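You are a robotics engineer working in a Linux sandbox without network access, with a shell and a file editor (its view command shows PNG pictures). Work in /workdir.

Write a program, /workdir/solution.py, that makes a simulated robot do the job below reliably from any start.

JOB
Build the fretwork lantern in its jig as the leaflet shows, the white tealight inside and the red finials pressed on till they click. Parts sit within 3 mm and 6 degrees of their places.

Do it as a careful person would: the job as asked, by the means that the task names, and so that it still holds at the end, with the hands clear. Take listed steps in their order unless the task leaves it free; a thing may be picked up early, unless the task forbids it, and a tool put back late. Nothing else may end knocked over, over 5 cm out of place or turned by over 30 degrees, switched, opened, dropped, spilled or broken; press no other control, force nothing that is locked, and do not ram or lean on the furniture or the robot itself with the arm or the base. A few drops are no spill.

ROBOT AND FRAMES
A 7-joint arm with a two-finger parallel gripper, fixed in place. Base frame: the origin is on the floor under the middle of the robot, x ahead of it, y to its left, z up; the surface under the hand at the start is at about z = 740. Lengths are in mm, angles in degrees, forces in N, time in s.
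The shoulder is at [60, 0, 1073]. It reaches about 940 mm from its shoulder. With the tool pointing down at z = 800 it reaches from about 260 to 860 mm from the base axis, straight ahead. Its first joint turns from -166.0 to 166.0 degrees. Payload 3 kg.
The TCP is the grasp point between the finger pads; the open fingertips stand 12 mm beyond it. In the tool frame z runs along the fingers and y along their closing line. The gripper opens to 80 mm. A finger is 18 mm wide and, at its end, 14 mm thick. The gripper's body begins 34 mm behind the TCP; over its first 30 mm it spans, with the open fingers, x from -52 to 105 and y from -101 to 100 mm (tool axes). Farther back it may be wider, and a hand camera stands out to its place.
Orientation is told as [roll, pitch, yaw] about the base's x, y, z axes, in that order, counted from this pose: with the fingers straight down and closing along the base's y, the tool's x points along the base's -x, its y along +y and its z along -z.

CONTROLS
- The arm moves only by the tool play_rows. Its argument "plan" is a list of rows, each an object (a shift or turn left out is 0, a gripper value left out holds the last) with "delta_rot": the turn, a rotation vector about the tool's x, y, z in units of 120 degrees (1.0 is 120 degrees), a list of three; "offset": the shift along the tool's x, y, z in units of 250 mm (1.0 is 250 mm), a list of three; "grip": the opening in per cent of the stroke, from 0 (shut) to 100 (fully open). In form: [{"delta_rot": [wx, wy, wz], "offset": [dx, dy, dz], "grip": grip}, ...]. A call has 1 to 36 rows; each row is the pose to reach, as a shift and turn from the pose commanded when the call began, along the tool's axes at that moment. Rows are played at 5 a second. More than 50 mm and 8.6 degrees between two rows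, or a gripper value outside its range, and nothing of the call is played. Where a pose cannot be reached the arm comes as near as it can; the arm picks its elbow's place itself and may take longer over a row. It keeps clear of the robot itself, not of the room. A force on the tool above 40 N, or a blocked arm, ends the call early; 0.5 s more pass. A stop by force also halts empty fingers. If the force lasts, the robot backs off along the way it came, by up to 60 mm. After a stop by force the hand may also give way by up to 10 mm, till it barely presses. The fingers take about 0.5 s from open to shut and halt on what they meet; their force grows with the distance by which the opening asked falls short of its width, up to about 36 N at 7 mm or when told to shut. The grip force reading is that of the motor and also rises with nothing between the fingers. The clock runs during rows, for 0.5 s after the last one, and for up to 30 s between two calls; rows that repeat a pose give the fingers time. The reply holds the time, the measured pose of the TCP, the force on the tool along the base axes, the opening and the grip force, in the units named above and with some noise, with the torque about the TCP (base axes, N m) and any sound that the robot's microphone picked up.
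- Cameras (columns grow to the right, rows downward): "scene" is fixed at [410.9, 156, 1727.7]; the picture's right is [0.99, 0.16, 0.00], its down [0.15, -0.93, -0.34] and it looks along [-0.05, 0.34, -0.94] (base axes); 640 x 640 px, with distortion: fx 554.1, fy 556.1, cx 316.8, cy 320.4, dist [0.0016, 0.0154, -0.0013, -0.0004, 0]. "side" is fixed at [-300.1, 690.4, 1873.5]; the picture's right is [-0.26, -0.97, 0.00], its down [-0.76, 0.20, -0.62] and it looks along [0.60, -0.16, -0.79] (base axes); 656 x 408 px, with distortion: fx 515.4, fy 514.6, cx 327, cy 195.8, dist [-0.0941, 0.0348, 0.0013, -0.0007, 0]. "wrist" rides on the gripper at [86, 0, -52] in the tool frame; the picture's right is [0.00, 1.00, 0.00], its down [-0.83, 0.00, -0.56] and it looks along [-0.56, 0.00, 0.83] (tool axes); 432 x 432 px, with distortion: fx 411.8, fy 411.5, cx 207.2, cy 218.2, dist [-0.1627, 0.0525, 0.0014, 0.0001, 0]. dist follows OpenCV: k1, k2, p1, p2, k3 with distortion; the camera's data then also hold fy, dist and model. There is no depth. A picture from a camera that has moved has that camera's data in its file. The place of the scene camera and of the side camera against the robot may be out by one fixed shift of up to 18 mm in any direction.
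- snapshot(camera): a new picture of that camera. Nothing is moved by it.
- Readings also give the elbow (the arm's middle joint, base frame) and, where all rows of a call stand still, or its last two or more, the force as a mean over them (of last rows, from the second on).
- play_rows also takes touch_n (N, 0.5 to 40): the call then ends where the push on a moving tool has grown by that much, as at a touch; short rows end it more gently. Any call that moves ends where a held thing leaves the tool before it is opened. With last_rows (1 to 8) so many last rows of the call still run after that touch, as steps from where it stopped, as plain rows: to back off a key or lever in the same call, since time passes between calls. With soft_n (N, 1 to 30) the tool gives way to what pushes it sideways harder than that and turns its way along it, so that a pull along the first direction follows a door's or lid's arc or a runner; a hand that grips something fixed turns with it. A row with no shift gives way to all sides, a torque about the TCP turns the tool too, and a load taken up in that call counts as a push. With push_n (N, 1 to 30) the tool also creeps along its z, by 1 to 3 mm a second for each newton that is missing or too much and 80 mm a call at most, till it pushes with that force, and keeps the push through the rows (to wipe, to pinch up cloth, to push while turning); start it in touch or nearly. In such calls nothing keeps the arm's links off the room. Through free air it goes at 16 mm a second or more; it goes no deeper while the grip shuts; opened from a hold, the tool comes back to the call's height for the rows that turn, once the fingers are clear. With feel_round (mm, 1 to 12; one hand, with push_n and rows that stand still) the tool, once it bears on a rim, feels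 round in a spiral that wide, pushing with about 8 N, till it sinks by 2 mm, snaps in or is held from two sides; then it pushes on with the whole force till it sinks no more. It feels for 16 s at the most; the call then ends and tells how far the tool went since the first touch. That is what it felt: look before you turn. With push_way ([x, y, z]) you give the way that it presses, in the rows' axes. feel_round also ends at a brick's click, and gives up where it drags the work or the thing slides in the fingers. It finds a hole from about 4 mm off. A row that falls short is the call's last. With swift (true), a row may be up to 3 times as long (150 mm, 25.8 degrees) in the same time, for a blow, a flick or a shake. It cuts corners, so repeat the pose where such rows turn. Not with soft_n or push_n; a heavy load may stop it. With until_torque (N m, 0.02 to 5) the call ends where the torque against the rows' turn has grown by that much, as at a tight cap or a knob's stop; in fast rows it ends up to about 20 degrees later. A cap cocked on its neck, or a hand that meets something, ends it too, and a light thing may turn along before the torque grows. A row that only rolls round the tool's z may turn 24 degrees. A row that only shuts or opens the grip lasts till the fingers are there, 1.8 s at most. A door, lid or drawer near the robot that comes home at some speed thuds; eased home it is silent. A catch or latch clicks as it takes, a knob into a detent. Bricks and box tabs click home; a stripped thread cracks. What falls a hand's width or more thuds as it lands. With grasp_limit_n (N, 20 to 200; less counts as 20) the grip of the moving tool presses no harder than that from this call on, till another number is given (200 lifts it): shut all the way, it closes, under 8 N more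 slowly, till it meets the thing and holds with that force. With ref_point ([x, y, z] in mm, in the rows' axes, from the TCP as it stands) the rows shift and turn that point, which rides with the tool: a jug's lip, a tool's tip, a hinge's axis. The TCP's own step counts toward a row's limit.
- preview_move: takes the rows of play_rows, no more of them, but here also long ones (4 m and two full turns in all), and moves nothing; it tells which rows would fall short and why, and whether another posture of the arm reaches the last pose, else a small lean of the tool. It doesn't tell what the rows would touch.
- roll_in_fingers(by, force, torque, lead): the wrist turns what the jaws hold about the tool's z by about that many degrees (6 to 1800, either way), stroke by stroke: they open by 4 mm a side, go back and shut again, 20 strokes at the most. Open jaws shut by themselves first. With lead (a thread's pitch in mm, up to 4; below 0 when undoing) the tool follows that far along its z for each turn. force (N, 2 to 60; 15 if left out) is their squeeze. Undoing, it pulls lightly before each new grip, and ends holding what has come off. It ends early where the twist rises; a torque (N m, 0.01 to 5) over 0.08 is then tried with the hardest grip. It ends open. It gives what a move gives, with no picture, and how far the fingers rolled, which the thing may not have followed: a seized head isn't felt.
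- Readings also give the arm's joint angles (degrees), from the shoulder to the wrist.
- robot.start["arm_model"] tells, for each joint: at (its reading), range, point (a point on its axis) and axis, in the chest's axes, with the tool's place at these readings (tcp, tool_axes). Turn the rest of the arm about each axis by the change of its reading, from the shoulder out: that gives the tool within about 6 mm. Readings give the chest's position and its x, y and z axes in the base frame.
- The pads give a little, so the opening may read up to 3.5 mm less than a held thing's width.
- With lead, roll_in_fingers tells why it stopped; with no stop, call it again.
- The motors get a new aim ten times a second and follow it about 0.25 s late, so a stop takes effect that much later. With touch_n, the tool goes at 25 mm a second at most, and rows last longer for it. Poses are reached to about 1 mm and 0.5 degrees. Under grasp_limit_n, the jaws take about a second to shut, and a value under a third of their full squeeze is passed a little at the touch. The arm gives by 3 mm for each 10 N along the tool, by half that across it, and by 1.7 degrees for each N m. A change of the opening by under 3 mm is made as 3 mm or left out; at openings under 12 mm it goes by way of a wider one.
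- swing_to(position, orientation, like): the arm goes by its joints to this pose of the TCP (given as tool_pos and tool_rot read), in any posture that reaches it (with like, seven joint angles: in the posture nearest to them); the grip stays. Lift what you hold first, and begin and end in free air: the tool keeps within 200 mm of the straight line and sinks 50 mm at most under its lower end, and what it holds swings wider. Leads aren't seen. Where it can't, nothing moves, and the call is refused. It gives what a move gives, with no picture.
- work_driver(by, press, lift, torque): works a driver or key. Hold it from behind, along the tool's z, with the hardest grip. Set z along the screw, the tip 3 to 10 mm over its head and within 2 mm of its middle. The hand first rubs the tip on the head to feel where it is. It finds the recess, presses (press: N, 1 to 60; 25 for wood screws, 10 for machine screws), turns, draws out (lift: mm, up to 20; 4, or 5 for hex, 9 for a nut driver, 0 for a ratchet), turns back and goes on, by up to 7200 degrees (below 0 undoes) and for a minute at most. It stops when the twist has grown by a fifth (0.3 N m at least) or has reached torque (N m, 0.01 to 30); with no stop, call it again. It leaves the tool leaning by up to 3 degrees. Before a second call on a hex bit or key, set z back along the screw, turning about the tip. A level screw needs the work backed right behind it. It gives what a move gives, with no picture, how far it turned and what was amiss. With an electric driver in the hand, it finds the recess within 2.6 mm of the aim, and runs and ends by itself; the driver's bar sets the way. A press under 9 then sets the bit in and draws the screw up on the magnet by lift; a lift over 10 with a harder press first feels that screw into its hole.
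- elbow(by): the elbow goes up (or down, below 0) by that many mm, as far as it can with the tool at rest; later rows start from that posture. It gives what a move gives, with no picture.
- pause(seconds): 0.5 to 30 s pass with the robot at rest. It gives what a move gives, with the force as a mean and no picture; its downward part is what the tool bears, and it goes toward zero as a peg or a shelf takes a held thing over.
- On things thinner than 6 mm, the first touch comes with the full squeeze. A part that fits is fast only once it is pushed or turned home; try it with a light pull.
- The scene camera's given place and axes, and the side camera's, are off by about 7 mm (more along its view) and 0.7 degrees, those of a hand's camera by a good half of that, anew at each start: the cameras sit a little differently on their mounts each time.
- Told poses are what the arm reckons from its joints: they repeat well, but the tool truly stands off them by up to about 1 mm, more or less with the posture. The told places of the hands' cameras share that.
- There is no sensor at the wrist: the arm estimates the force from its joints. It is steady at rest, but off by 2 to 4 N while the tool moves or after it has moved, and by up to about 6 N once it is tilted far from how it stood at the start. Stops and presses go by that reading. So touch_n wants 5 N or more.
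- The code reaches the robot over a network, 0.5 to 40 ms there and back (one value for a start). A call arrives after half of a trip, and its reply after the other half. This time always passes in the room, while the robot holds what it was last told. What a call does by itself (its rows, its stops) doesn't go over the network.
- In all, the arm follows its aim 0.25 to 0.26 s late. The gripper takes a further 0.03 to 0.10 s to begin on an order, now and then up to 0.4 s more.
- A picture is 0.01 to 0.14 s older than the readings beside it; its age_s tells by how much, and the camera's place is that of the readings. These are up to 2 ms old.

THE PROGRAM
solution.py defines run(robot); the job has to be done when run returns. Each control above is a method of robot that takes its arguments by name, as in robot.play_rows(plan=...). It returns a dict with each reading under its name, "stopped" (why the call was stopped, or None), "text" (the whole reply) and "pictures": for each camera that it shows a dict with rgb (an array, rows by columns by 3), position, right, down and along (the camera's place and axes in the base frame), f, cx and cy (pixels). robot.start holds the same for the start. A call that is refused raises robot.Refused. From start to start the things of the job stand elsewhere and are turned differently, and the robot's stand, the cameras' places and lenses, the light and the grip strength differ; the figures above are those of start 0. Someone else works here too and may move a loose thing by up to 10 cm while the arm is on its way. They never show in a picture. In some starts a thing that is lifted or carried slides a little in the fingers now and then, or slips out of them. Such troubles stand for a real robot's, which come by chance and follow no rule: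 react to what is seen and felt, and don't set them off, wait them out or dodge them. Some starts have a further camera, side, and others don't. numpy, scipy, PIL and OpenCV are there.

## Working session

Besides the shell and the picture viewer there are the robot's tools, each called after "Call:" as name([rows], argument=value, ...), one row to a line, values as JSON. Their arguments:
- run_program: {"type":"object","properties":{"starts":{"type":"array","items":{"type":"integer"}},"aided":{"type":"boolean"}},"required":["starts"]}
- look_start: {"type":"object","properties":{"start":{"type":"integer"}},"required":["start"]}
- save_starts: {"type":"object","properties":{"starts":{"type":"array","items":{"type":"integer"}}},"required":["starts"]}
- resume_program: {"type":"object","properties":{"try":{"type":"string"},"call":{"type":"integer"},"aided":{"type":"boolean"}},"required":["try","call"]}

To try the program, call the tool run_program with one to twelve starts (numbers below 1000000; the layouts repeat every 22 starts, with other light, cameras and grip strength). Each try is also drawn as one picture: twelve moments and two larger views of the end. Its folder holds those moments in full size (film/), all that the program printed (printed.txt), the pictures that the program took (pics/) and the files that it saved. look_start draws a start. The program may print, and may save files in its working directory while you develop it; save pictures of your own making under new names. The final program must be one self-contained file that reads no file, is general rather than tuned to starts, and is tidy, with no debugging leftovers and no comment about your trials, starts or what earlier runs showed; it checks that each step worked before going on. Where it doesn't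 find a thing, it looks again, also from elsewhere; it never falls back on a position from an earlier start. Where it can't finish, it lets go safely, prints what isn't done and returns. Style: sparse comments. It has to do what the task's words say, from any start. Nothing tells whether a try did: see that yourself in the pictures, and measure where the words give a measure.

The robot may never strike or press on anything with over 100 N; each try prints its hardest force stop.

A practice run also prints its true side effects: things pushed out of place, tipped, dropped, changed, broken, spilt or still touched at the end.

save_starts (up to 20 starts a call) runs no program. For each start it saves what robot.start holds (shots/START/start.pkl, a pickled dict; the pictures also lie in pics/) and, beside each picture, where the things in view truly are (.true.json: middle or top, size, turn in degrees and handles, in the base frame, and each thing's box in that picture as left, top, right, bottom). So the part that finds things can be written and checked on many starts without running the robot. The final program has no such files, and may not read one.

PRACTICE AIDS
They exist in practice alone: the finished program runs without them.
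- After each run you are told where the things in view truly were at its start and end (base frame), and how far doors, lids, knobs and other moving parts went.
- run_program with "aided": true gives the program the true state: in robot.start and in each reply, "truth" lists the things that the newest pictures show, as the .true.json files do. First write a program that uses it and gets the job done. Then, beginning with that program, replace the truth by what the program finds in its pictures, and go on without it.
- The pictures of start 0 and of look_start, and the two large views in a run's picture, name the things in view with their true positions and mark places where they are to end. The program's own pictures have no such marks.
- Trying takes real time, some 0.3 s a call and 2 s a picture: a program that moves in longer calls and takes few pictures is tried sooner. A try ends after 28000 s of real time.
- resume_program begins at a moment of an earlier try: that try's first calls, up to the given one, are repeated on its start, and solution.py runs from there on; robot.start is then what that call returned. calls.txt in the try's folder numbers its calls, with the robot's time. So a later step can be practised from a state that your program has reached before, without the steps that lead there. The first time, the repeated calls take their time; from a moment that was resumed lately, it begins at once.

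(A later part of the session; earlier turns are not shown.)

```bash
cd /workdir && cat src/40_kit.py src/50_room.py src/70_hand.py
```

```text
# ---------------------------------------------------------------- the kit
# The site's frame lies on the table under the jig's middle, with y toward the racks.

TABLE, BASE_TOP, RECESS, POST_HEIGHT, PEG_TOP, ROOF_THICK, SPAN = 740.0, 22.0, 14.5, 100.0, 122.0, 10.0, 48.0
TENON, SLOT_DEPTH = 17.0, 20.0
RACK_PLACES, POST_ROW, PANEL_ROW = (-84, -28, 28, 84), 170.0, 290.0
CORNERS = ((-1, -1), (1, -1), (1, 1), (-1, 1))
ANY, LIGHTER, DARKER = (0, 0, 0), (1, 1, 1), (-1, -1, -1)
OFF_WOOD, ONTO_WOOD, OFF_RED, OFF_PINE = (-1, 0, 0.8), (0.7, 0, -1), (-1, 1.3, 0), (-1, -1, 0.3)


class Box:
    def __init__(self, low, high, pose=Pose()):
        low, high = np.asarray(low, float), np.asarray(high, float)
        self.pose, self.half = pose @ Pose((low + high) / 2), (high - low) / 2

    def placed(self, pose, grow=0.0):
        return Box(-self.half - grow, self.half + grow, pose @ self.pose)

    def corners(self, grow=0.0):
        return self.pose(corners(-self.half - grow, self.half + grow))


class Shape:
    """Convex pieces, the change of colour off their outline, marks on faces that look up, a point to press on,
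    and by colour some points that show it."""

    def __init__(self, name, pieces, change, marks=None, top=None, **dabs):
        self.name, self.pieces, self.change, self.marks, self.top, self.dabs = name, pieces, change, marks, top, dabs
        self.boxes = [Box(piece.min(0), piece.max(0)) for piece in pieces]
        self.middle = self.boxes[0].pose.p

    def edges(self, view, pose):
        eye = pose.inv()(view.pose.p)
        edges = silhouette(self.pieces, eye, self.change, max(1.0, np.linalg.norm(eye - self.middle) / 150))
        return edges + self.marks if self.marks and eye[2] > self.marks.at[:, 2].max() else edges


def square(half, bottom, top):
    return corners([-half, -half, bottom], [half, half, top])


def rings(count, *profile):
    return np.vstack([circle([0, 0, z], r, 0, count).at for r, z in profile])


def mirrored(*points):
    return np.array([(side * x, 0, z) for x, z in points for side in (1, -1)], float)


TEALIGHT = Shape("tealight", [lathe((19.1, 0), (19.1, 17))], ANY, circle([0, 0, 17], 19.1, DARKER, 48), white=rings(8, (16, 16), (8, 16)))
PEG = Shape("peg", [lathe((3.6, POST_HEIGHT), (3.6, PEG_TOP - 5), (1.7, PEG_TOP))], OFF_PINE)
POST = Shape("post", [square(10, 0, POST_HEIGHT), np.vstack([square(6, -15, 0), square(4.3, -17, -15)]), *PEG.pieces], ANY, top=PEG_TOP * Z,
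             dark=np.vstack([square(3, -14, -7), *(square(8, z, z + 19) for z in (2, 40, 79))]), pine=np.outer(range(104, 121, 2), Z))
PANEL = Shape("panel", [np.vstack([corners([-42.5, -2, 3], [42.5, 2, 99.5]), corners([-39.5, -2, 0], [39.5, 2, 3])])], OFF_PINE, top=99.5 * Z,
              pine=mirrored((12, 4), (38, 5), (39, 28), (39, 50), (39, 72), (39, 96), (12, 96), (24, 81), (28, 75)),
              dark=mirrored((4, 78), (23, 20), (8, 20)))
ROOF = Shape("roof", [np.vstack([square(65, 0, ROOF_THICK - 1.5), square(63.5, 0, ROOF_THICK)]), lathe((23.3, ROOF_THICK), (23.3, 28.5), (22, 30))],
             OFF_WOOD, sum(circle([i * SPAN, j * SPAN, 9.6], 4, (1, 0, 0), 16) for i, j in CORNERS), (-14, -14, 30),
             dark=np.vstack([square(62, 2, 8), rings(4, (62, 5), (21, 28)), rings(8, (45, 5))]))
FINIAL = Shape("finial", [lathe((9.7, 0), (9.8, 13), (8.3, 17.6), (3.4, 22)), lathe((3.4, 22), (2.6, 25))], OFF_RED, top=25 * Z,
               red=rings(6, (8.5, 1), (8.5, 13), (1.5, 23)))
KIT = {TEALIGHT: 1, POST: 4, PANEL: 4, ROOF: 1, FINIAL: 4}
LOOSE = (TEALIGHT, ROOF, FINIAL)

JIG = [Box([-45, -84, 0], [45, 84, 12]), Box([-84, -45, 0], [84, 45, 12]), Box([-65, -65, 0], [65, 65, BASE_TOP])]
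LANTERN = Box([-66, -66, 0], [66, 66, 157])
RACKS = [Box([-120, POST_ROW - 22, 0], [120, POST_ROW + 22, 22]), Box([-110, PANEL_ROW - 55, 0], [110, PANEL_ROW + 55, 24])]
RACK_ENDS = [(Pose([-110, PANEL_ROW, 0], Rz(180)), 55), (Pose([-120, POST_ROW, 0], Rz(180)), 22)]
LANE = Box([-225, -400, 0], [-185, 400, 200])
SCREWS = sum(circle([i * a, j * b, 12.05], 3.56, ONTO_WOOD, 16) for i, j in CORNERS for a, b in ((74.78, 32.88), (32.88, 74.78)))
BASE_MARKS = sum(oblong([i * SPAN, j * SPAN, BASE_TOP - 1], 6.3, 6.3, (1, 0, 0)) for i, j in CORNERS)
BASE_IN_JIG = Shape("base", [box.corners() for box in JIG], OFF_WOOD, SCREWS + BASE_MARKS)
POST_PLACES = [Pose([x, POST_ROW, BASE_TOP]) for x in RACK_PLACES]
PANEL_PLACES = [Pose([x, PANEL_ROW, 4], Rz(90)) for x in RACK_PLACES]
SITE = Shape("site", [box.corners() for box in JIG + RACKS] + [place(POST.pieces[0]) for place in POST_PLACES]
             + [place(PANEL.pieces[0]) for place in PANEL_PLACES], OFF_WOOD)
LEAN = Pose(R=turn(30 * Y))
LEAFLET = Shape("leaflet", [LEAN(corners([0, -212, 0], [1, 212, 305]))], DARKER)
LEAFLET_STAND = [Box([0, -212, 0], [4, 212, 306], LEAN), Box([0, -212, -5], [190, 212, 0]), Box([0, -130, 0], [165, 130, 306], LEAN)]
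LYING, ON_SHOULDER = Pose([-12.5, 0, 9.8], turn(90 * Y)), Pose([-12, 0, 13.1], turn(106.5 * Y))
AT_REST = {TEALIGHT: Pose(), POST: Pose([-50, 0, 10], turn(90 * Y)), PANEL: Pose([-50, 0, 42.5], turn(90 * Y)), ROOF: Pose(), FINIAL: LYING}
STEADY = {TEALIGHT: 120, ROOF: 25}
ON_TABLE = (30, 30, 0.01, 0.01, 0.01, 30)


def warmth(rgb):
    return np.log((rgb[..., 0] + 4) / (rgb[..., 2] + 4))


def colours(view):
    """Masks of what is wooden, dark wood, pine, red and white, told against the grey of the table."""
    rgb, clear = view.smooth, view.hidden == 0
    grey = clear & (np.abs(warmth(rgb)) < 0.4) & (rgb.sum(2) > 0.7 * np.percentile(rgb.sum(2)[clear], 70))
    rgb = rgb * (128 / np.median(rgb[grey], axis=0))
    ruddy, yellow = -np.diff(np.log(rgb + 4)).transpose(2, 0, 1)
    red = rgb @ vec(1, -2, 1) > 0.19 * rgb.sum(2) + 10
    pine = (yellow > np.maximum(0.3, 1.4 * ruddy)) & (ruddy < 0.42)
    white = (rgb.min(2) > 165) | ((rgb[..., 0] > 140) & (np.abs(warmth(rgb) - 0.16) < 0.09))
    masks = {"wood": (warmth(rgb) > 0.42) & ~red, "dark": (ruddy > 0.38) & ~pine & ~red, "pine": pine, "red": red, "white": white}
    return {colour: mask & clear for colour, mask in masks.items()}


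def find_site(view, near, reach, yaws):
    """Matches the plan of jig and racks to the wooden parts of the picture. Gives the pose and the match (to 1)."""
    step, size = 4.0, 95
    span = step * np.arange(-size - reach // step, size + reach // step + 1)
    uv = view.project(np.stack(np.broadcast_arrays(near[0] + span, near[1] + span[:, None], TABLE + 20), -1))
    seen = view.sees(uv).astype(np.float32)
    wood = (2 * view.sample(uv, colours(view)["wood"].astype(np.float32)) - 1) * seen
    found = (-1, None)
    for yaw in yaws:
        plan = np.zeros((2 * size + 1,) * 2, np.uint8)
        for box in JIG + RACKS:
            cv2.fillConvexPoly(plan, cv2.convexHull(np.rint((box.corners(-2) @ Rz(yaw).T)[:, :2] / step + size).astype(np.int32)), 1)
        plan = 2 * plan.astype(np.float32) - cv2.dilate(plan, cv2.getStructuringElement(cv2.MORPH_ELLIPSE, (15, 15)))
        score = cv2.matchTemplate(wood, plan, cv2.TM_CCORR)
        _, top, _, (i, j) = cv2.minMaxLoc(score)
        if top > found[0]:
            in_view = (np.abs(plan) * seen[j:j + len(plan), i:i + len(plan)]).sum()
            found = top, Pose([near[0] + span[i + size], near[1] + span[j + size], TABLE], Rz(yaw)), top / in_view
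    return found[1:]


# ---------------------------------------------------------------- keeping clear

BODY = [Box([-32, -103, -105], [32, 103, -60]), Box([-26, -102, -60], [26, 102, -34]), Box([-54, -45, -95], [-26, 45, -41]),
        Box([26, -18, -95], [110, 18, -40]), Box([-52, -98, -155], [52, 112, -105]), Box([-52, -52, -295], [52, 52, -155])]
FINGER = [Box([-half, 0, back], [half, thick, front])
          for half, thick, back, front in ((9, 14, -6, 12), (10, 17.5, -10, -6), (10, 21, -15, -10), (11, 26.5, -34, -15))]
FOREARM = [Box([-400, -62, -62], [-58, 135, 62])] + [Box([-58, -62, -28], [58, 135, 28], Pose(R=turn(angle * Y))) for angle in (0, 60, 120)]
FAR_ENOUGH, BATCH = 40.0, 600


def table_top(height=TABLE):
    return Box([-1500, -1500, -100], [1500, 1500, height])


def stacked(boxes):
    return np.array([b.pose.p for b in boxes]), np.array([b.pose.R for b in boxes]), np.array([b.half for b in boxes])


def carried(boxes, p, R):
    """The boxes at each of the poses: middles, axes and half sizes, by pose and box."""
    middle, axes, half = stacked(boxes)
    return p[:, None] + middle @ R.transpose(0, 2, 1), R[:, None] @ axes, np.tile(half, (len(p), 1, 1))


def fingers(p, R, width):
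    sides = (carried(FINGER, p + side[:, :, 1] * np.reshape(width, (-1, 1)) / 2, side) for side in (R, R @ Rz(180)))
    return [np.concatenate(pair, 1) for pair in zip(*sides)]


def links(chain, q):
    _, _, axes, points = chain.forward(q)
    return carried(FOREARM, points[:, 5], np.stack([axes[:, 4], axes[:, 5], np.cross(axes[:, 4], axes[:, 5])], -1))


def clearance(moving, fixed):
    """By pose, the least gap between the moving boxes and the fixed ones; negative where they overlap."""
    (p, R, half), (fixed_p, fixed_R, fixed_half) = moving, stacked(fixed)
    if len(p) > BATCH:
        return np.concatenate([clearance([a[i:i + BATCH] for a in moving], fixed) for i in range(0, len(p), BATCH)])
    extent, fixed_extent = (np.abs(R) * half[..., None, :]).sum(-1), (np.abs(fixed_R) * fixed_half[:, None]).sum(-1)
    rough = (np.abs(p[:, :, None] - fixed_p) - extent[:, :, None] - fixed_extent).max(-1)
    n, k, m = np.nonzero(rough < FAR_ENOUGH)
    a, b = R[n, k].transpose(0, 2, 1), fixed_R[m].transpose(0, 2, 1)
    ways = np.concatenate([a, b, unit(np.cross(a[:, :, None], b[:, None]).reshape(-1, 9, 3) + 1e-7)], 1)
    gaps = (np.abs(ways @ (p[n, k] - fixed_p[m])[..., None]) - np.abs(ways @ R[n, k]) @ half[n, k, :, None]
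            - np.abs(ways @ fixed_R[m]) @ fixed_half[m, :, None])
    least = np.full(len(p), FAR_ENOUGH)
    np.minimum.at(least, n, gaps.max((1, 2), initial=-1e3))
    return least


def distances(points, boxes):
    """For each point, how far it is from the nearest of the boxes."""
    middle, axes, half = stacked(boxes)
    beyond = np.abs(np.einsum("nmi,mij->nmj", points[:, None] - middle, axes)) - half
    return np.linalg.norm(beyond.clip(0), axis=2).min(1)


def as_arrays(poses):
    return np.array([a.p for a in poses]), np.array([a.R for a in poses])


# ---------------------------------------------------------------- finding the way

class Mover:
    """Takes the hand from place to place, clear of what the bench knows."""

    def __init__(self, robot):
        self.arm, self.bench = Arm(robot), None
        self.held, self.hold = None, None
        scene = View(robot.start["pictures"]["scene"])
        self.bearing = heading(scene.on_level(scene.centre, TABLE)[0])

    def judge(self, poses, width, obstacles):
        """Postures for the poses, and what each costs: more in a tight spot, infinite where it can't be taken."""
        (p, R), table = as_arrays(poses), table_top(self.bench.table)
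        tips = clearance(fingers(p, R, width), obstacles + [table_top(self.bench.table - 6)])
        body = clearance(carried(BODY, p, R), obstacles + [table])
        q, cost = np.zeros((len(p), 7)), np.full(len(p), np.inf)
        free = np.flatnonzero((tips > 0.8) & (body > 2.5))
        if len(free):
            q[free], spare = self.arm.chain.inverse([poses[i] for i in free])
            wrist = clearance(links(self.arm.chain, q[free]), obstacles + [table])
            tight = sum(weight * np.clip(want - got, 0, None) for weight, want, got in (
                (0.4, 25, spare), (1.5, 5, tips[free]), (0.7, 14, body[free]), (0.3, 30, wrist)))
            cost[free] = np.where((spare > 4) & (wrist > 5), tight + 0.05 * np.abs(q[free, 2]), np.inf)
        return q, cost

    def way_is_clear(self, path, obstacles):
        p, R = self.arm.chain.forward(path)[:2]
        boxes = BODY + ([box.placed(self.hold) for box in self.held.shape.boxes] if self.held else [])
        return all(clearance(moving, obstacles).min() > 20
                   for moving in (carried(boxes, p, R), fingers(p, R, self.arm.width), links(self.arm.chain, path)))

    def route(self, goal, like):
        """The lowest clear way by the joints: the poses over both ends, and the postures from one to the other."""
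        arm = self.arm
        obstacles = [table_top()] + (self.bench.obstacles(self.held) if self.bench else [])
        ends, postures = [arm.pose, goal], np.array([arm.q, like])
        for level in min(arm.pose.p[2], goal.p[2]) + np.arange(0, 330, 20):
            raised = [pose.at_height(max(level, pose.p[2])) for pose in ends]
            q, spare = arm.chain.inverse(raised, postures)
            for i in np.flatnonzero(spare > -0.5):
                ends[i], postures[i] = raised[i], q[i]
            # Where the hand can rise no further, the shoulder lifts the whole arm.
            tops = postures.copy()
            tops[:, 1] -= [np.degrees(max(level - end.p[2], 0) / np.hypot(*end.p[:2])) for end in ends]
            if self.way_is_clear(np.linspace(*tops, 60), obstacles):
                return ends, [postures[0], *np.linspace(*tops, 2 + int(np.abs(tops[1] - tops[0])[:6].max() // 70)), postures[1]]

    def travel(self, goal, like=None, detour=True):
        """Straight up, across and straight down."""
        arm = self.arm
        like = arm.chain.inverse([goal])[0][0] if like is None else like
        route = self.route(goal, like)
        if not route:
            if not detour:
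                raise Mishap("there is no clear way")
            self.travel(Pose(Rz(self.bearing) @ vec(480, 0, TABLE + 300), tool(self.bearing)), detour=False)
            return self.travel(goal, like, detour=False)
        (first, last), postures = route
        clear = first.p[2] <= arm.pose.p[2] or arm.move(first)
        for before, q in zip(postures, postures[1:]):
            clear = clear and (np.allclose(q, before) or arm.swing(q))
        if not (clear and arm.move(last, goal)):
            raise Mishap(arm.stopped)

    def go_to_best(self, poses, costs, width):
        q, cost = self.judge(poses, width, self.bench.obstacles(self.held))
        cost = cost + costs + 0.01 * np.abs(q - self.arm.q).sum(1)
        if np.isfinite(cost.min()):
            self.travel(poses[cost.argmin()], q[cost.argmin()])
        return np.isfinite(cost.min())

    def view_of(self, point, distance, pitches=(34, 20, 0, -20), yaws=range(0, 360, 30)):
        """Looks at the point, if it can be done, at the first of the pitches that comes easily."""
        camera = (MOUNT @ Pose([0, 0, distance])).inv()
        poses = [Pose(point, tool(self.bench.site.yaw + yaw, pitch) @ MOUNT.R) @ camera for pitch in pitches for yaw in yaws]
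        if self.go_to_best(poses, 3.0 * np.repeat(range(len(pitches)), len(yaws)), self.arm.width):
            return self.arm.look()

    def stand_aside(self, side=1):
        bearing = self.bearing + 52 * side
        if not self.bench:
            self.arm.move(self.arm.pose.at_height(max(self.arm.pose.p[2], TABLE + 320)))
        self.travel(Pose(Rz(bearing) @ vec(530, 0, TABLE + 320), tool(bearing)))

    def calibrate(self):
        """Finds the jig, the camera's mount and the joints' zero errors from views of the jig and the fingers."""
        arm, bench, views = self.arm, self.bench, []
        for yaw, pitch, distance, opening in ((0, 20, 340, 60), (0, -10, 240, 50), (-90, 0, 240, 10), (-60, 40, 220, 40),
                                              (30, 35, 220, 20), (90, 0, 240, 30), (120, 40, 220, 60), (180, 10, 250, 14),
                                              (170, 45, 220, 45)):
            arm.grip(opening)
            view = self.view_of(bench.site([0, 0, 15]), distance, [pitch], [yaw - 20, yaw, yaw + 20])
            if view:
                view.hidden[:] = 0
                share, view.site = locate(view, BASE_IN_JIG, [bench.site], bench.site, 14 if views else 45, (30, 30, 8, 0.5, 0.5, 3))
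                if share > 0.4:
                    views.append(view)
                    bench.site = Pose(view.site.p, Rz(view.site.yaw)).at_height(TABLE)
        if len(views) < 5:
            raise Trouble("the hand's camera does not find the jig")
        arm.mount, arm.joint_error, bench.site, bench.base = adjust(views, bench.site)
        arm.read(arm.reply)
        arm.aim = arm.pose


def pad_edges(width):
    """The edges of the dark pads in the tool's frame."""
    return sum(line([9, s * (width / 2 + 9.45), -2], [9, s * (width / 2 + 9.4), 8.5], s * Y, LIGHTER, 1.0)
               + line([9, s * (width / 2 + 3), 9.5], [9, s * (width / 2 + 7.5), 9.5], Z, LIGHTER, 1.0) for s in (1, -1))


def adjust(views, site):
    """The mount, joint errors, jig and base that explain all views best."""
    spread = np.r_[[5] * 3, [0.5] * 3, [0.15] * 6, 20, 20, 3, 3, 1, 1, 1]

    def model(x):
        jig = site.nudged([*x[12:15], 0, 0, x[15]])
        return MOUNT.nudged(x[:6]), np.r_[0, x[6:12]], jig, jig.nudged([*x[16:18], 0, 0, 0, x[18]])

    def frames(x):
        mount, error, jig, base = model(x)
        hands = [Arm.corrected(view.told, view.joints, error) for view in views]
        return [(hand @ mount, (jig, base, hand)) for hand in hands]

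    def misses(x):
        return np.concatenate([((view.project(places[k](at), camera) - found) * n).sum(1)
                               for view, (camera, places), marks in zip(views, frames(x), traced) for k, at, found, n in marks])

    x = np.zeros(len(spread))
    for stage, reach in enumerate((2.5, 6, 3, 1.5)):
        traced = []
        for view, (camera, places) in zip(views, frames(x)):
            if stage:
                view.pose = camera
            traced.append([])
            for k, edges in enumerate((SCREWS, BASE_MARKS, pad_edges(view.width))[:3 if stage else 2]):
                found, n, ok, _ = trace(view, edges.placed(places[k] if stage else view.site), reach if k == 2 else min(reach, 2.5))
                traced[-1].append((k, edges.at[ok], found[ok], n[ok]))
        x = least_squares(lambda x: np.r_[soften(misses(x), 4 if stage == 0 else reach / 4), 1.5 * x / spread], x, method="lm").x
    return model(x)
```

```bash
cd /workdir && cat src/75_grasp.py src/80_take.py
```

```text
# ---------------------------------------------------------------- grasps

class Grasp:
    """A pose of the tool, the opening to come with, the width to expect, and a cost.

    With the tool aside of the part, one finger sweeps the part in. It is let go by the drop above its place.
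    """

    def __init__(self, centred, width, play, cost, aside=0, drop=0):
        self.centred, self.pose, self.drop = centred, centred + aside * centred.R[:, 1], drop
        self.width, self.opening, self.cost = width, width + 2 * (play + abs(aside)), cost
        self.up = unit(Z - centred.R[2, 1] * centred.R[:, 1])


def over(point, yaw, pitch, floor, roll=0, reach=0):
    """The tool straight over the point, its fingers, which reach so far to each side, just touching the floor's height."""
    R = tool(yaw, pitch, roll)
    return Pose([point[0], point[1], floor + np.abs(R[2]) @ (9, reach, 12)], R)


def grasps(part):
    pose, middle = part.pose, part.middle
    if part.shape is TEALIGHT:
        return [Grasp(over(middle, yaw, pitch, pose.p[2] + 6.5), 38, 6, 0.3 * abs(pitch), drop=2)
                for yaw in range(0, 360, 10) for pitch in (0, 15, 28, 38, 47, -15, -26)]
    if part.shape is POST and pose.R[2, 2] < 0.9:
        return [Grasp(over(pose([0, 0, 85]), heading(pose.R[:, 2]), pitch, middle[2] - 8.5), 20, 5, 45 - pitch) for pitch in (45, 40)]
    if part.shape is POST:
        return [Grasp(over(pose.p, pose.yaw + yaw, 0, pose.p[2] + POST_HEIGHT - 18), 20, 5, 0) for yaw in (0, 90, 180, 270)]
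    if part.shape is PANEL and pose.R[2, 2] < 0.9:
        return [Grasp(over(pose([0, 0, 90]), heading(pose.R[:, 2]), 45, middle[2] + 20), 4, 7, 0)]
    if part.shape is PANEL:
        return [Grasp(over(pose([x, 0, 0]), pose.yaw + yaw, pitch, pose.p[2] + 78), 4, 7, 0.2 * abs(x) + 0.5 * abs(pitch), drop=0.4 * abs(pitch))
                for yaw in (0, 180) for x in (0, 12, -12, 24, -24) for pitch in (0, 8, -8, 16, 24, 32)]
    if part.shape is ROOF:
        return [Grasp(over(middle, pose.yaw + yaw, pitch, pose.p[2] + ROOF_THICK + 2.5), 46.5, 5,
                      0.5 * abs(pitch) + 0.2 * abs(wrap(yaw - 45, 90))) for yaw in range(0, 360, 15) for pitch in (0, 15, -15, 28)]
    if pose.R[2, 2] > 0.9:
        return [Grasp(over(pose.p, yaw, pitch, pose.p[2] + 1.3), 19.5, 4, 0.1 * abs(pitch + 25), drop=2)
                for yaw in range(0, 360, 20) for pitch in (-25, 0, 20)]
    return [Grasp(over(pose([0, 0, 11]), heading(pose.R[:, 2]), pitch, middle[2] - 8.5), 19.5, 5, 0.2 * abs(pitch - 40), drop=6)
            for pitch in (40, 45, 32, 25)]


def loose_grasps(part):
    """Any way to take a finial that is good enough to lay it down elsewhere."""
    axis, floor = heading(part.pose.R[:, 2]), part.middle[2] - 8.5
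    if part.pose.R[2, 2] > 0.9:
        return grasps(part)
    found = []
    for yaw in range(0, 360, 10):
        skew = abs(wrap(yaw, 180))
        width, centre = np.interp(skew, (0, 30, 45, 90), (19.5, 24, 25.5, 25)), np.interp(skew, (0, 90), (9, 12.5))
        cost = np.interp(skew, (0, 15, 45, 75, 90), (0, 4, 25, 16, 8))
        for pitch in (0, 12, 24, 34, 44, -12, -22):
            for roll, rise, aside in ((0, 0, 0), (0, 3.5, 0), (7, 0, 0), (-7, 0, 0), (0, 1, 12), (0, 1, -12)):
                pose = over(part.pose([0, 0, centre]), axis + yaw, pitch, floor + rise, roll, width / 2 + 17)
                found.append(Grasp(pose, width, 3, cost + 0.15 * abs(pitch) + abs(roll) + rise + 0.7 * abs(aside), aside))
    return found


def any_grasps(part, table):
    """Ways to take a part however it lies."""
    round_about = [Rz(yaw) @ X for yaw in range(0, 180, 15)]
    points, ways_across, width, most_lean = {
        TEALIGHT: ([8.5 * Z], round_about, 38, 180),
        POST: (np.outer((94, 85, 60, 35, 10), Z), (X, Y), 20, 180),
        PANEL: (mirrored((8, 90), (30, 90), (32, 70), (32, 50), (32, 30), (30, 10), (8, 10)), [Y], 4, 180),
        ROOF: ([25 * Z], round_about, 46.5, 12),
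        FINIAL: ([10 * Z], round_about, 19.5, 180)}[part.shape]
    found = []
    for across in np.vstack([ways_across, np.negative(ways_across)]) @ part.pose.R.T:
        roll, down = np.degrees(np.arcsin(min(abs(across[2]), 1))), unit(across[2] * across - Z + 1e-9)
        for pitch in np.arange(-45, 46, 11.25) if roll < 60 else ():
            R = np.c_[np.cross(across, down), across, down] @ turn(pitch * Y)
            if -R[:, 2] @ part.pose.R[:, 2] >= np.cos(np.radians(most_lean)) - 1e-6:
                found += [Grasp(Pose(point - rise * down, R), width, play, 0.1 * (abs(pitch) + roll + i) + 0.6 * rise + 6 - play)
                          for i, point in enumerate(part.pose(points)) for rise in (0, 3.5, 7) for play in (6, 3)]
    if not found:
        return []
    p, R = as_arrays([grasp.pose for grasp in found])
    free = np.minimum(clearance(carried(BODY, p, R), part.boxes()) - 2, clearance(fingers(p, R, [g.opening for g in found]), [table_top(table)]))
    return [grasp for grasp, gap in zip(found, free) if gap > 0.8]


def telltales(shape, eye):
    """The edges by which a tealight or a finial shows how it sits in the fingers."""
    if shape is TEALIGHT:
        return circle([0, 0, 17], 19.1, DARKER, 96) + circle([0, 0, 17], 18.5, LIGHTER, 48)
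    outline, rim = silhouette(shape.pieces, eye, shape.change, 1.0), circle([0, 0, 0], 9.5, ANY, 48)
    return outline + rim[rim.facing(eye) > 0.2] + circle([0, 0, 0], 4, (1, 0, 0)) if eye[2] < 0 else outline


def slip(view, shape, hold):
    """How far a held part has slid along the fingers, and whether it has tipped between them."""
    slides = np.arange(-15, 50) / 3
    shifts = (slides[:, None, None] * Z + np.outer((-0.4, 0, 0.4), Y)).reshape(-1, 3) @ view.hand.R.T
    scores = []
    for tilt in (0, -20, -14, 14, 20) if shape is FINIAL else (0,):
        pose = view.hand @ Pose(R=turn(tilt * Y)) @ hold
        edges = telltales(shape, pose.inv()(view.pose.p)).placed(pose)
        scores.append(len(edges) * response(view, edges, shifts, 1.2).reshape(-1, 3).max(1))
    upright = scores[0]
    slid = upright.max() > 1.2 * upright[np.abs(slides) < 1.2].max()
    note("slip", None, slides[upright.argmax()], upright.max(), upright[np.abs(slides) < 1.2].max(), np.max(scores, 1))
    return slides[upright.argmax()] * slid, np.max(scores) > 1.25 * upright.max()


# ---------------------------------------------------------------- taking and placing

HOVER, EMPTY = 35.0, 1.0


class Handler(Mover):
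    """Takes parts up, puts them into their places, and makes sure of each."""

    def __init__(self, robot):
        super().__init__(robot)
        self.busy, self.grasp, self.gripped, self.source = None, None, None, None
        self.tried = []

    def spot(self, part, view):
        """Takes the part's pose afresh from a close view."""
        shape, spot = part.shape, Pose(part.middle).at_height(self.bench.table)
        kinds, reach, spread, least = [[part.pose]], 12, ON_TABLE, 0.55
        if part.astray:
            view.block(self.bench.obstacles(part))
            reach, spread, least = 2, (1, 1, 1, 0.5, 0.5, 0.5), 0.25
        elif shape is FINIAL:
            kinds = [resting(FINIAL, spot), [spot @ Pose(R=Rz(yaw)) @ ON_SHOULDER for yaw in range(0, 360, 15)]]
        elif shape is TEALIGHT:
            spread = (*ON_TABLE[:5], 0.01)
        elif shape is ROOF or part.pose.R[2, 2] < 0.9:
            kinds = [[part.pose.turned(spot, yaw) for yaw in (-3, 0, 3)]]
        else:
            reach, spread, least = 3, (*ON_TABLE[:5], 3), 0.3
        share, pose = best(locate(view, shape, guesses, Pose(part.middle), reach, spread) for guesses in kinds)
        note("spot", part, share, pose)
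        if share < least:
            raise Mishap(f"the {shape.name} is not where it was")
        part.pose, part.slack = pose, 0.5

    def staleness(self, poses):
        """A cost for each time that about the same pose has been tried."""
        p, R = as_arrays(poses)
        return sum(15 * ((np.linalg.norm(p - old.p, axis=1) < 10) & ((R * old.R).sum((1, 2)) > 2.9)) for old in self.tried)

    def rank(self, options, obstacles, count=10):
        """The easiest few of the grasps that can be made, each with its cost and posture."""
        options, ranked = sorted(options, key=lambda grasp: grasp.cost), []
        for i in range(0, len(options), 200):
            batch = options[i:i + 200]
            if len(ranked) == count and ranked[-1][0] < batch[0].cost + 5:
                break
            q, cost = self.judge([grasp.pose for grasp in batch], [grasp.opening for grasp in batch], obstacles)
            cost += [grasp.cost for grasp in batch] + 0.01 * np.abs(q - self.arm.q).sum(1)
            cost += self.staleness([grasp.pose for grasp in batch])
            ranked = sorted(ranked + [item for item in zip(cost, batch, q) if np.isfinite(item[0])], key=lambda item: item[0])[:count]
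        return ranked

    def choose(self, part, options, goals):
        """The easiest grasp that also serves for one of the goals. Gives it with its posture, the goal, and that posture."""
        obstacles, moves = self.bench.obstacles(part), [goal @ part.pose.inv() for goal in goals]
        options = [grasp for grasp in options if any(move.R[2] @ grasp.pose.R[:, 2] < -0.35 for move in moves)]
        for count in (10, 150):
            pairs = [(*item, move) for item in self.rank(options, obstacles, count) for move in moves]
            if not pairs:
                return None
            cost, grasp, q, move = zip(*pairs)
            q_goal, total = self.judge([by @ way.centred + way.drop * Z for way, by in zip(grasp, move)], [way.width + 10 for way in grasp], obstacles)
            total += cost + 0.015 * np.abs(q_goal - q).sum(1)
            i = total.argmin()
            if np.isfinite(total[i]):
                return grasp[i], q[i], move[i] @ part.pose, q_goal[i]

    def pick(self, part, ways, goals):
        """Takes the part up. Gives the goal that suits the grasp and its posture, or None if there is no way."""
        arm, looked = self.arm, False
        for _ in range(5):
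            plan = self.choose(part, ways(part), goals)
            if not plan:
                return None
            grasp, q, goal, q_goal = plan
            above, self.busy = grasp.pose + grasp.up * (140 if part.shape is ROOF else 65), part
            if looked and np.all(np.less(arm.pose.gap(above), (20, 20))):
                break
            self.travel(above, q)
            arm.grip(max(grasp.opening, 44) if part.shape is FINIAL else grasp.opening)
            self.spot(part, arm.look())
            looked = True
        else:
            raise Mishap(f"the {part.shape.name} does not stay put")
        arm.move(above, grip=grasp.opening, rest=1)
        self.tried.append(grasp.pose)
        if not arm.move(grasp.pose, step=5, touch_n=7):
            raise Mishap(f"the fingers met something beside the {part.shape.name}")
        arm.settle(grasp.pose)
        self.hold = grasp.centred.inv() @ part.pose + grasp.pose.inv()(arm.pose.p) * vec(-1, 0, -1)
        width = arm.grip(0, 20 if part.shape is TEALIGHT else 200)
        note("grip", part, width, grasp)
        if not -(7 if part.shape is FINIAL else 3.5) < width - grasp.width < 3:
            raise Mishap(f"the {part.shape.name} is not between the fingers")
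        self.tried.pop()
        self.held, self.grasp, self.gripped, self.source = part, grasp, width, arm.q
        note("look", part)
        arm.move(grasp.pose + 40 * Z, step=15)
        note("look", part)
        self.feel_hold()
        return goal, q_goal

    def feel_hold(self):
        if self.arm.width < 0.5 * self.gripped:
            raise Mishap(f"the {self.held.shape.name} slipped in the fingers")

    def check_hold(self):
        """Makes sure that the part is still held, and allows for a slide where a picture can show it."""
        shape = self.held.shape
        self.feel_hold()
        if shape in (TEALIGHT, FINIAL):
            view = self.arm.look()
            view.hidden[:] = 0
            slide, tipped = slip(view, shape, self.hold)
            if tipped:
                raise Mishap(f"the {shape.name} sits askew in the fingers")
            self.hold += slide * Z
            note("hold", self.held, slide, self.hold)

    def lower(self, goal, depth, tip):
        """Feels the held part down into the tool's goal, which it enters by the depth. Gives how far short it stops."""
        arm, entry = self.arm, goal + (depth + 3) * Z
        if arm.move(entry, step=5, touch_n=7):
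            arm.settle(entry, tip)
            steps = ((max(depth - 7, 4), 2), (4, 5), (-1.5, 2))
            all(arm.move(goal + height * Z, step=step, touch_n=7) for height, step in (steps if depth > 13 else steps[2:]))
        note("lowered", self.held, arm.pose.p - goal.p)
        return arm.pose.p[2] - goal.p[2]

    def insert(self, goal, depth, foot):
        """Puts the held part into its place, trying round it if need be. Gives how far short of it the tool stops."""
        arm, depth, early = self.arm, depth - self.grasp.drop, 0
        fingers_way, ahead = arm.pose.R[:, 2], unit(np.cross(arm.pose.R[:, 1], Z))
        for yaw, aside in ((0, 0), (0, 0), (0, 1.8), (180, 1.8), (90, 1.8), (270, 1.8)):
            self.check_hold()
            aim = goal @ self.hold.inv() + self.grasp.drop * Z + aside * Rz(yaw) @ ahead
            aim += early * (fingers_way / fingers_way[2] - Z)
            arm.move(aim.at_height(arm.aim.p[2]))
            short = self.lower(aim, depth, self.hold([0, 0, foot]))
            self.feel_hold()
            if short < min(depth - 3.3, 16):
                return short
            if self.held.shape not in (TEALIGHT, FINIAL):
                # A touch above where the place begins tells how far the part has slid.
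                early = max(early, short - depth)
            arm.move(aim + (max(depth, short) + 15) * Z, step=15)
        raise Mishap(f"the {self.held.shape.name} does not go in")

    def release(self, play=5):
        arm, self.held = self.arm, None
        if arm.width > EMPTY:
            arm.grip(min(arm.width + 2 * play, 80))
        arm.move(arm.pose + 65 * Z, step=20)

    def set_down(self, place, like, height):
        """Takes the held part over the place, feels it down from that height, and lets go."""
        part, aim = self.held, place @ self.hold.inv()
        aim += max(0.3, 1.2 - clearance(fingers(*as_arrays([aim]), self.arm.width + 6), [table_top(self.bench.table)])[0]) * Z
        self.travel(aim + height * Z, like)
        self.arm.settle(aim + height * Z)
        all(self.arm.move(aim + above * Z, step=step, touch_n=7) for above, step in ((8, 4), (0, 1.5)))
        if self.arm.width < EMPTY:
            raise Mishap(f"the {part.shape.name} slipped out of the fingers")
        self.release(3)
        part.pose, part.slack, part.built = place, 1.0 if part.shape in (POST, PANEL) else 3.0, False

    def let_go(self):
        """Frees the hand; what it still holds goes back where it came from."""
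        note("let go", self.held)
        if self.held:
            self.arm.move(self.arm.aim, rest=6)
        if self.held and self.arm.width > EMPTY:
            self.set_down(self.held.pose, self.source, 40)
        else:
            self.release()

    def press(self, part, forces):
        """Presses the part home with the shut fingertips. Gives how far it then stands proud."""
        arm, seated = self.arm, part.pose(part.shape.top) + 12 * Z
        arm.grip(0)
        if not self.go_to_best([Pose(seated + 18 * Z, tool(self.bench.site.yaw + yaw)) for yaw in range(0, 360, 45)], 0, 0):
            raise Trouble(f"the {part.shape.name} cannot be pressed")
        above = arm.aim
        for force in forces:
            arm.move(above + -36 * Z, step=1, touch_n=force)
            proud, clicked = arm.pose.p[2] - seated[2], arm.reply.get("heard")
            note("press", part, clicked, arm.pose.p - seated)
            arm.move(above)
            if proud < (2.5 if clicked or part.shape is not FINIAL else 1):
                break
        arm.move(above + 47 * Z)
        return proud

    def in_place(self, part):
        """Whether the hand's camera sees the part where it belongs."""
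        shape = PEG if part.shape is POST else part.shape
        share, pose = locate(self.arm.look(), shape, [part.pose], Pose(part.pose(shape.middle)), 1, (1, 1, 3, 0.01, 0.01, 0.01))
        note("check", part, share, pose, pose.p - part.pose.p)
        return share > 0.35 and np.linalg.norm((pose.p - part.pose.p)[:2]) < 3

    def put_in(self, part, ways, goals, depth):
        """Takes the part to one of the goals, which it enters by the depth. Gives how far short it stopped; None if there is no way."""
        plan = self.pick(part, ways, goals)
        if not plan:
            return None
        goal, q = plan
        self.travel(goal @ self.hold.inv() + (depth + HOVER) * Z, q)
        note("look", part)
        short = self.insert(goal, depth, -depth if part.shape is POST else 0)
        note("look", part)
        if self.grasp.drop:
            self.arm.move(self.arm.pose + 1.8 * Z)
        self.release()
        part.pose, part.built = goal, False
        return short

    def build_in(self, part, goals, depth):
        """Puts the part in, presses it home and checks it. False if there is no way to take it."""
        short = self.put_in(part, grasps, goals, depth)
        if short is None:
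            return False
        if part.shape is FINIAL or short > 2.5:
            short = self.press(part, (19, 26, 33) if part.shape is FINIAL else (8, 14))
        part.built, part.astray = abs(short) <= 2.5, abs(short) > 2.5
        if part.astray or not self.in_place(part):
            raise Mishap(f"the {part.shape.name} does not sit in its place")
        self.busy = None
        return True
```

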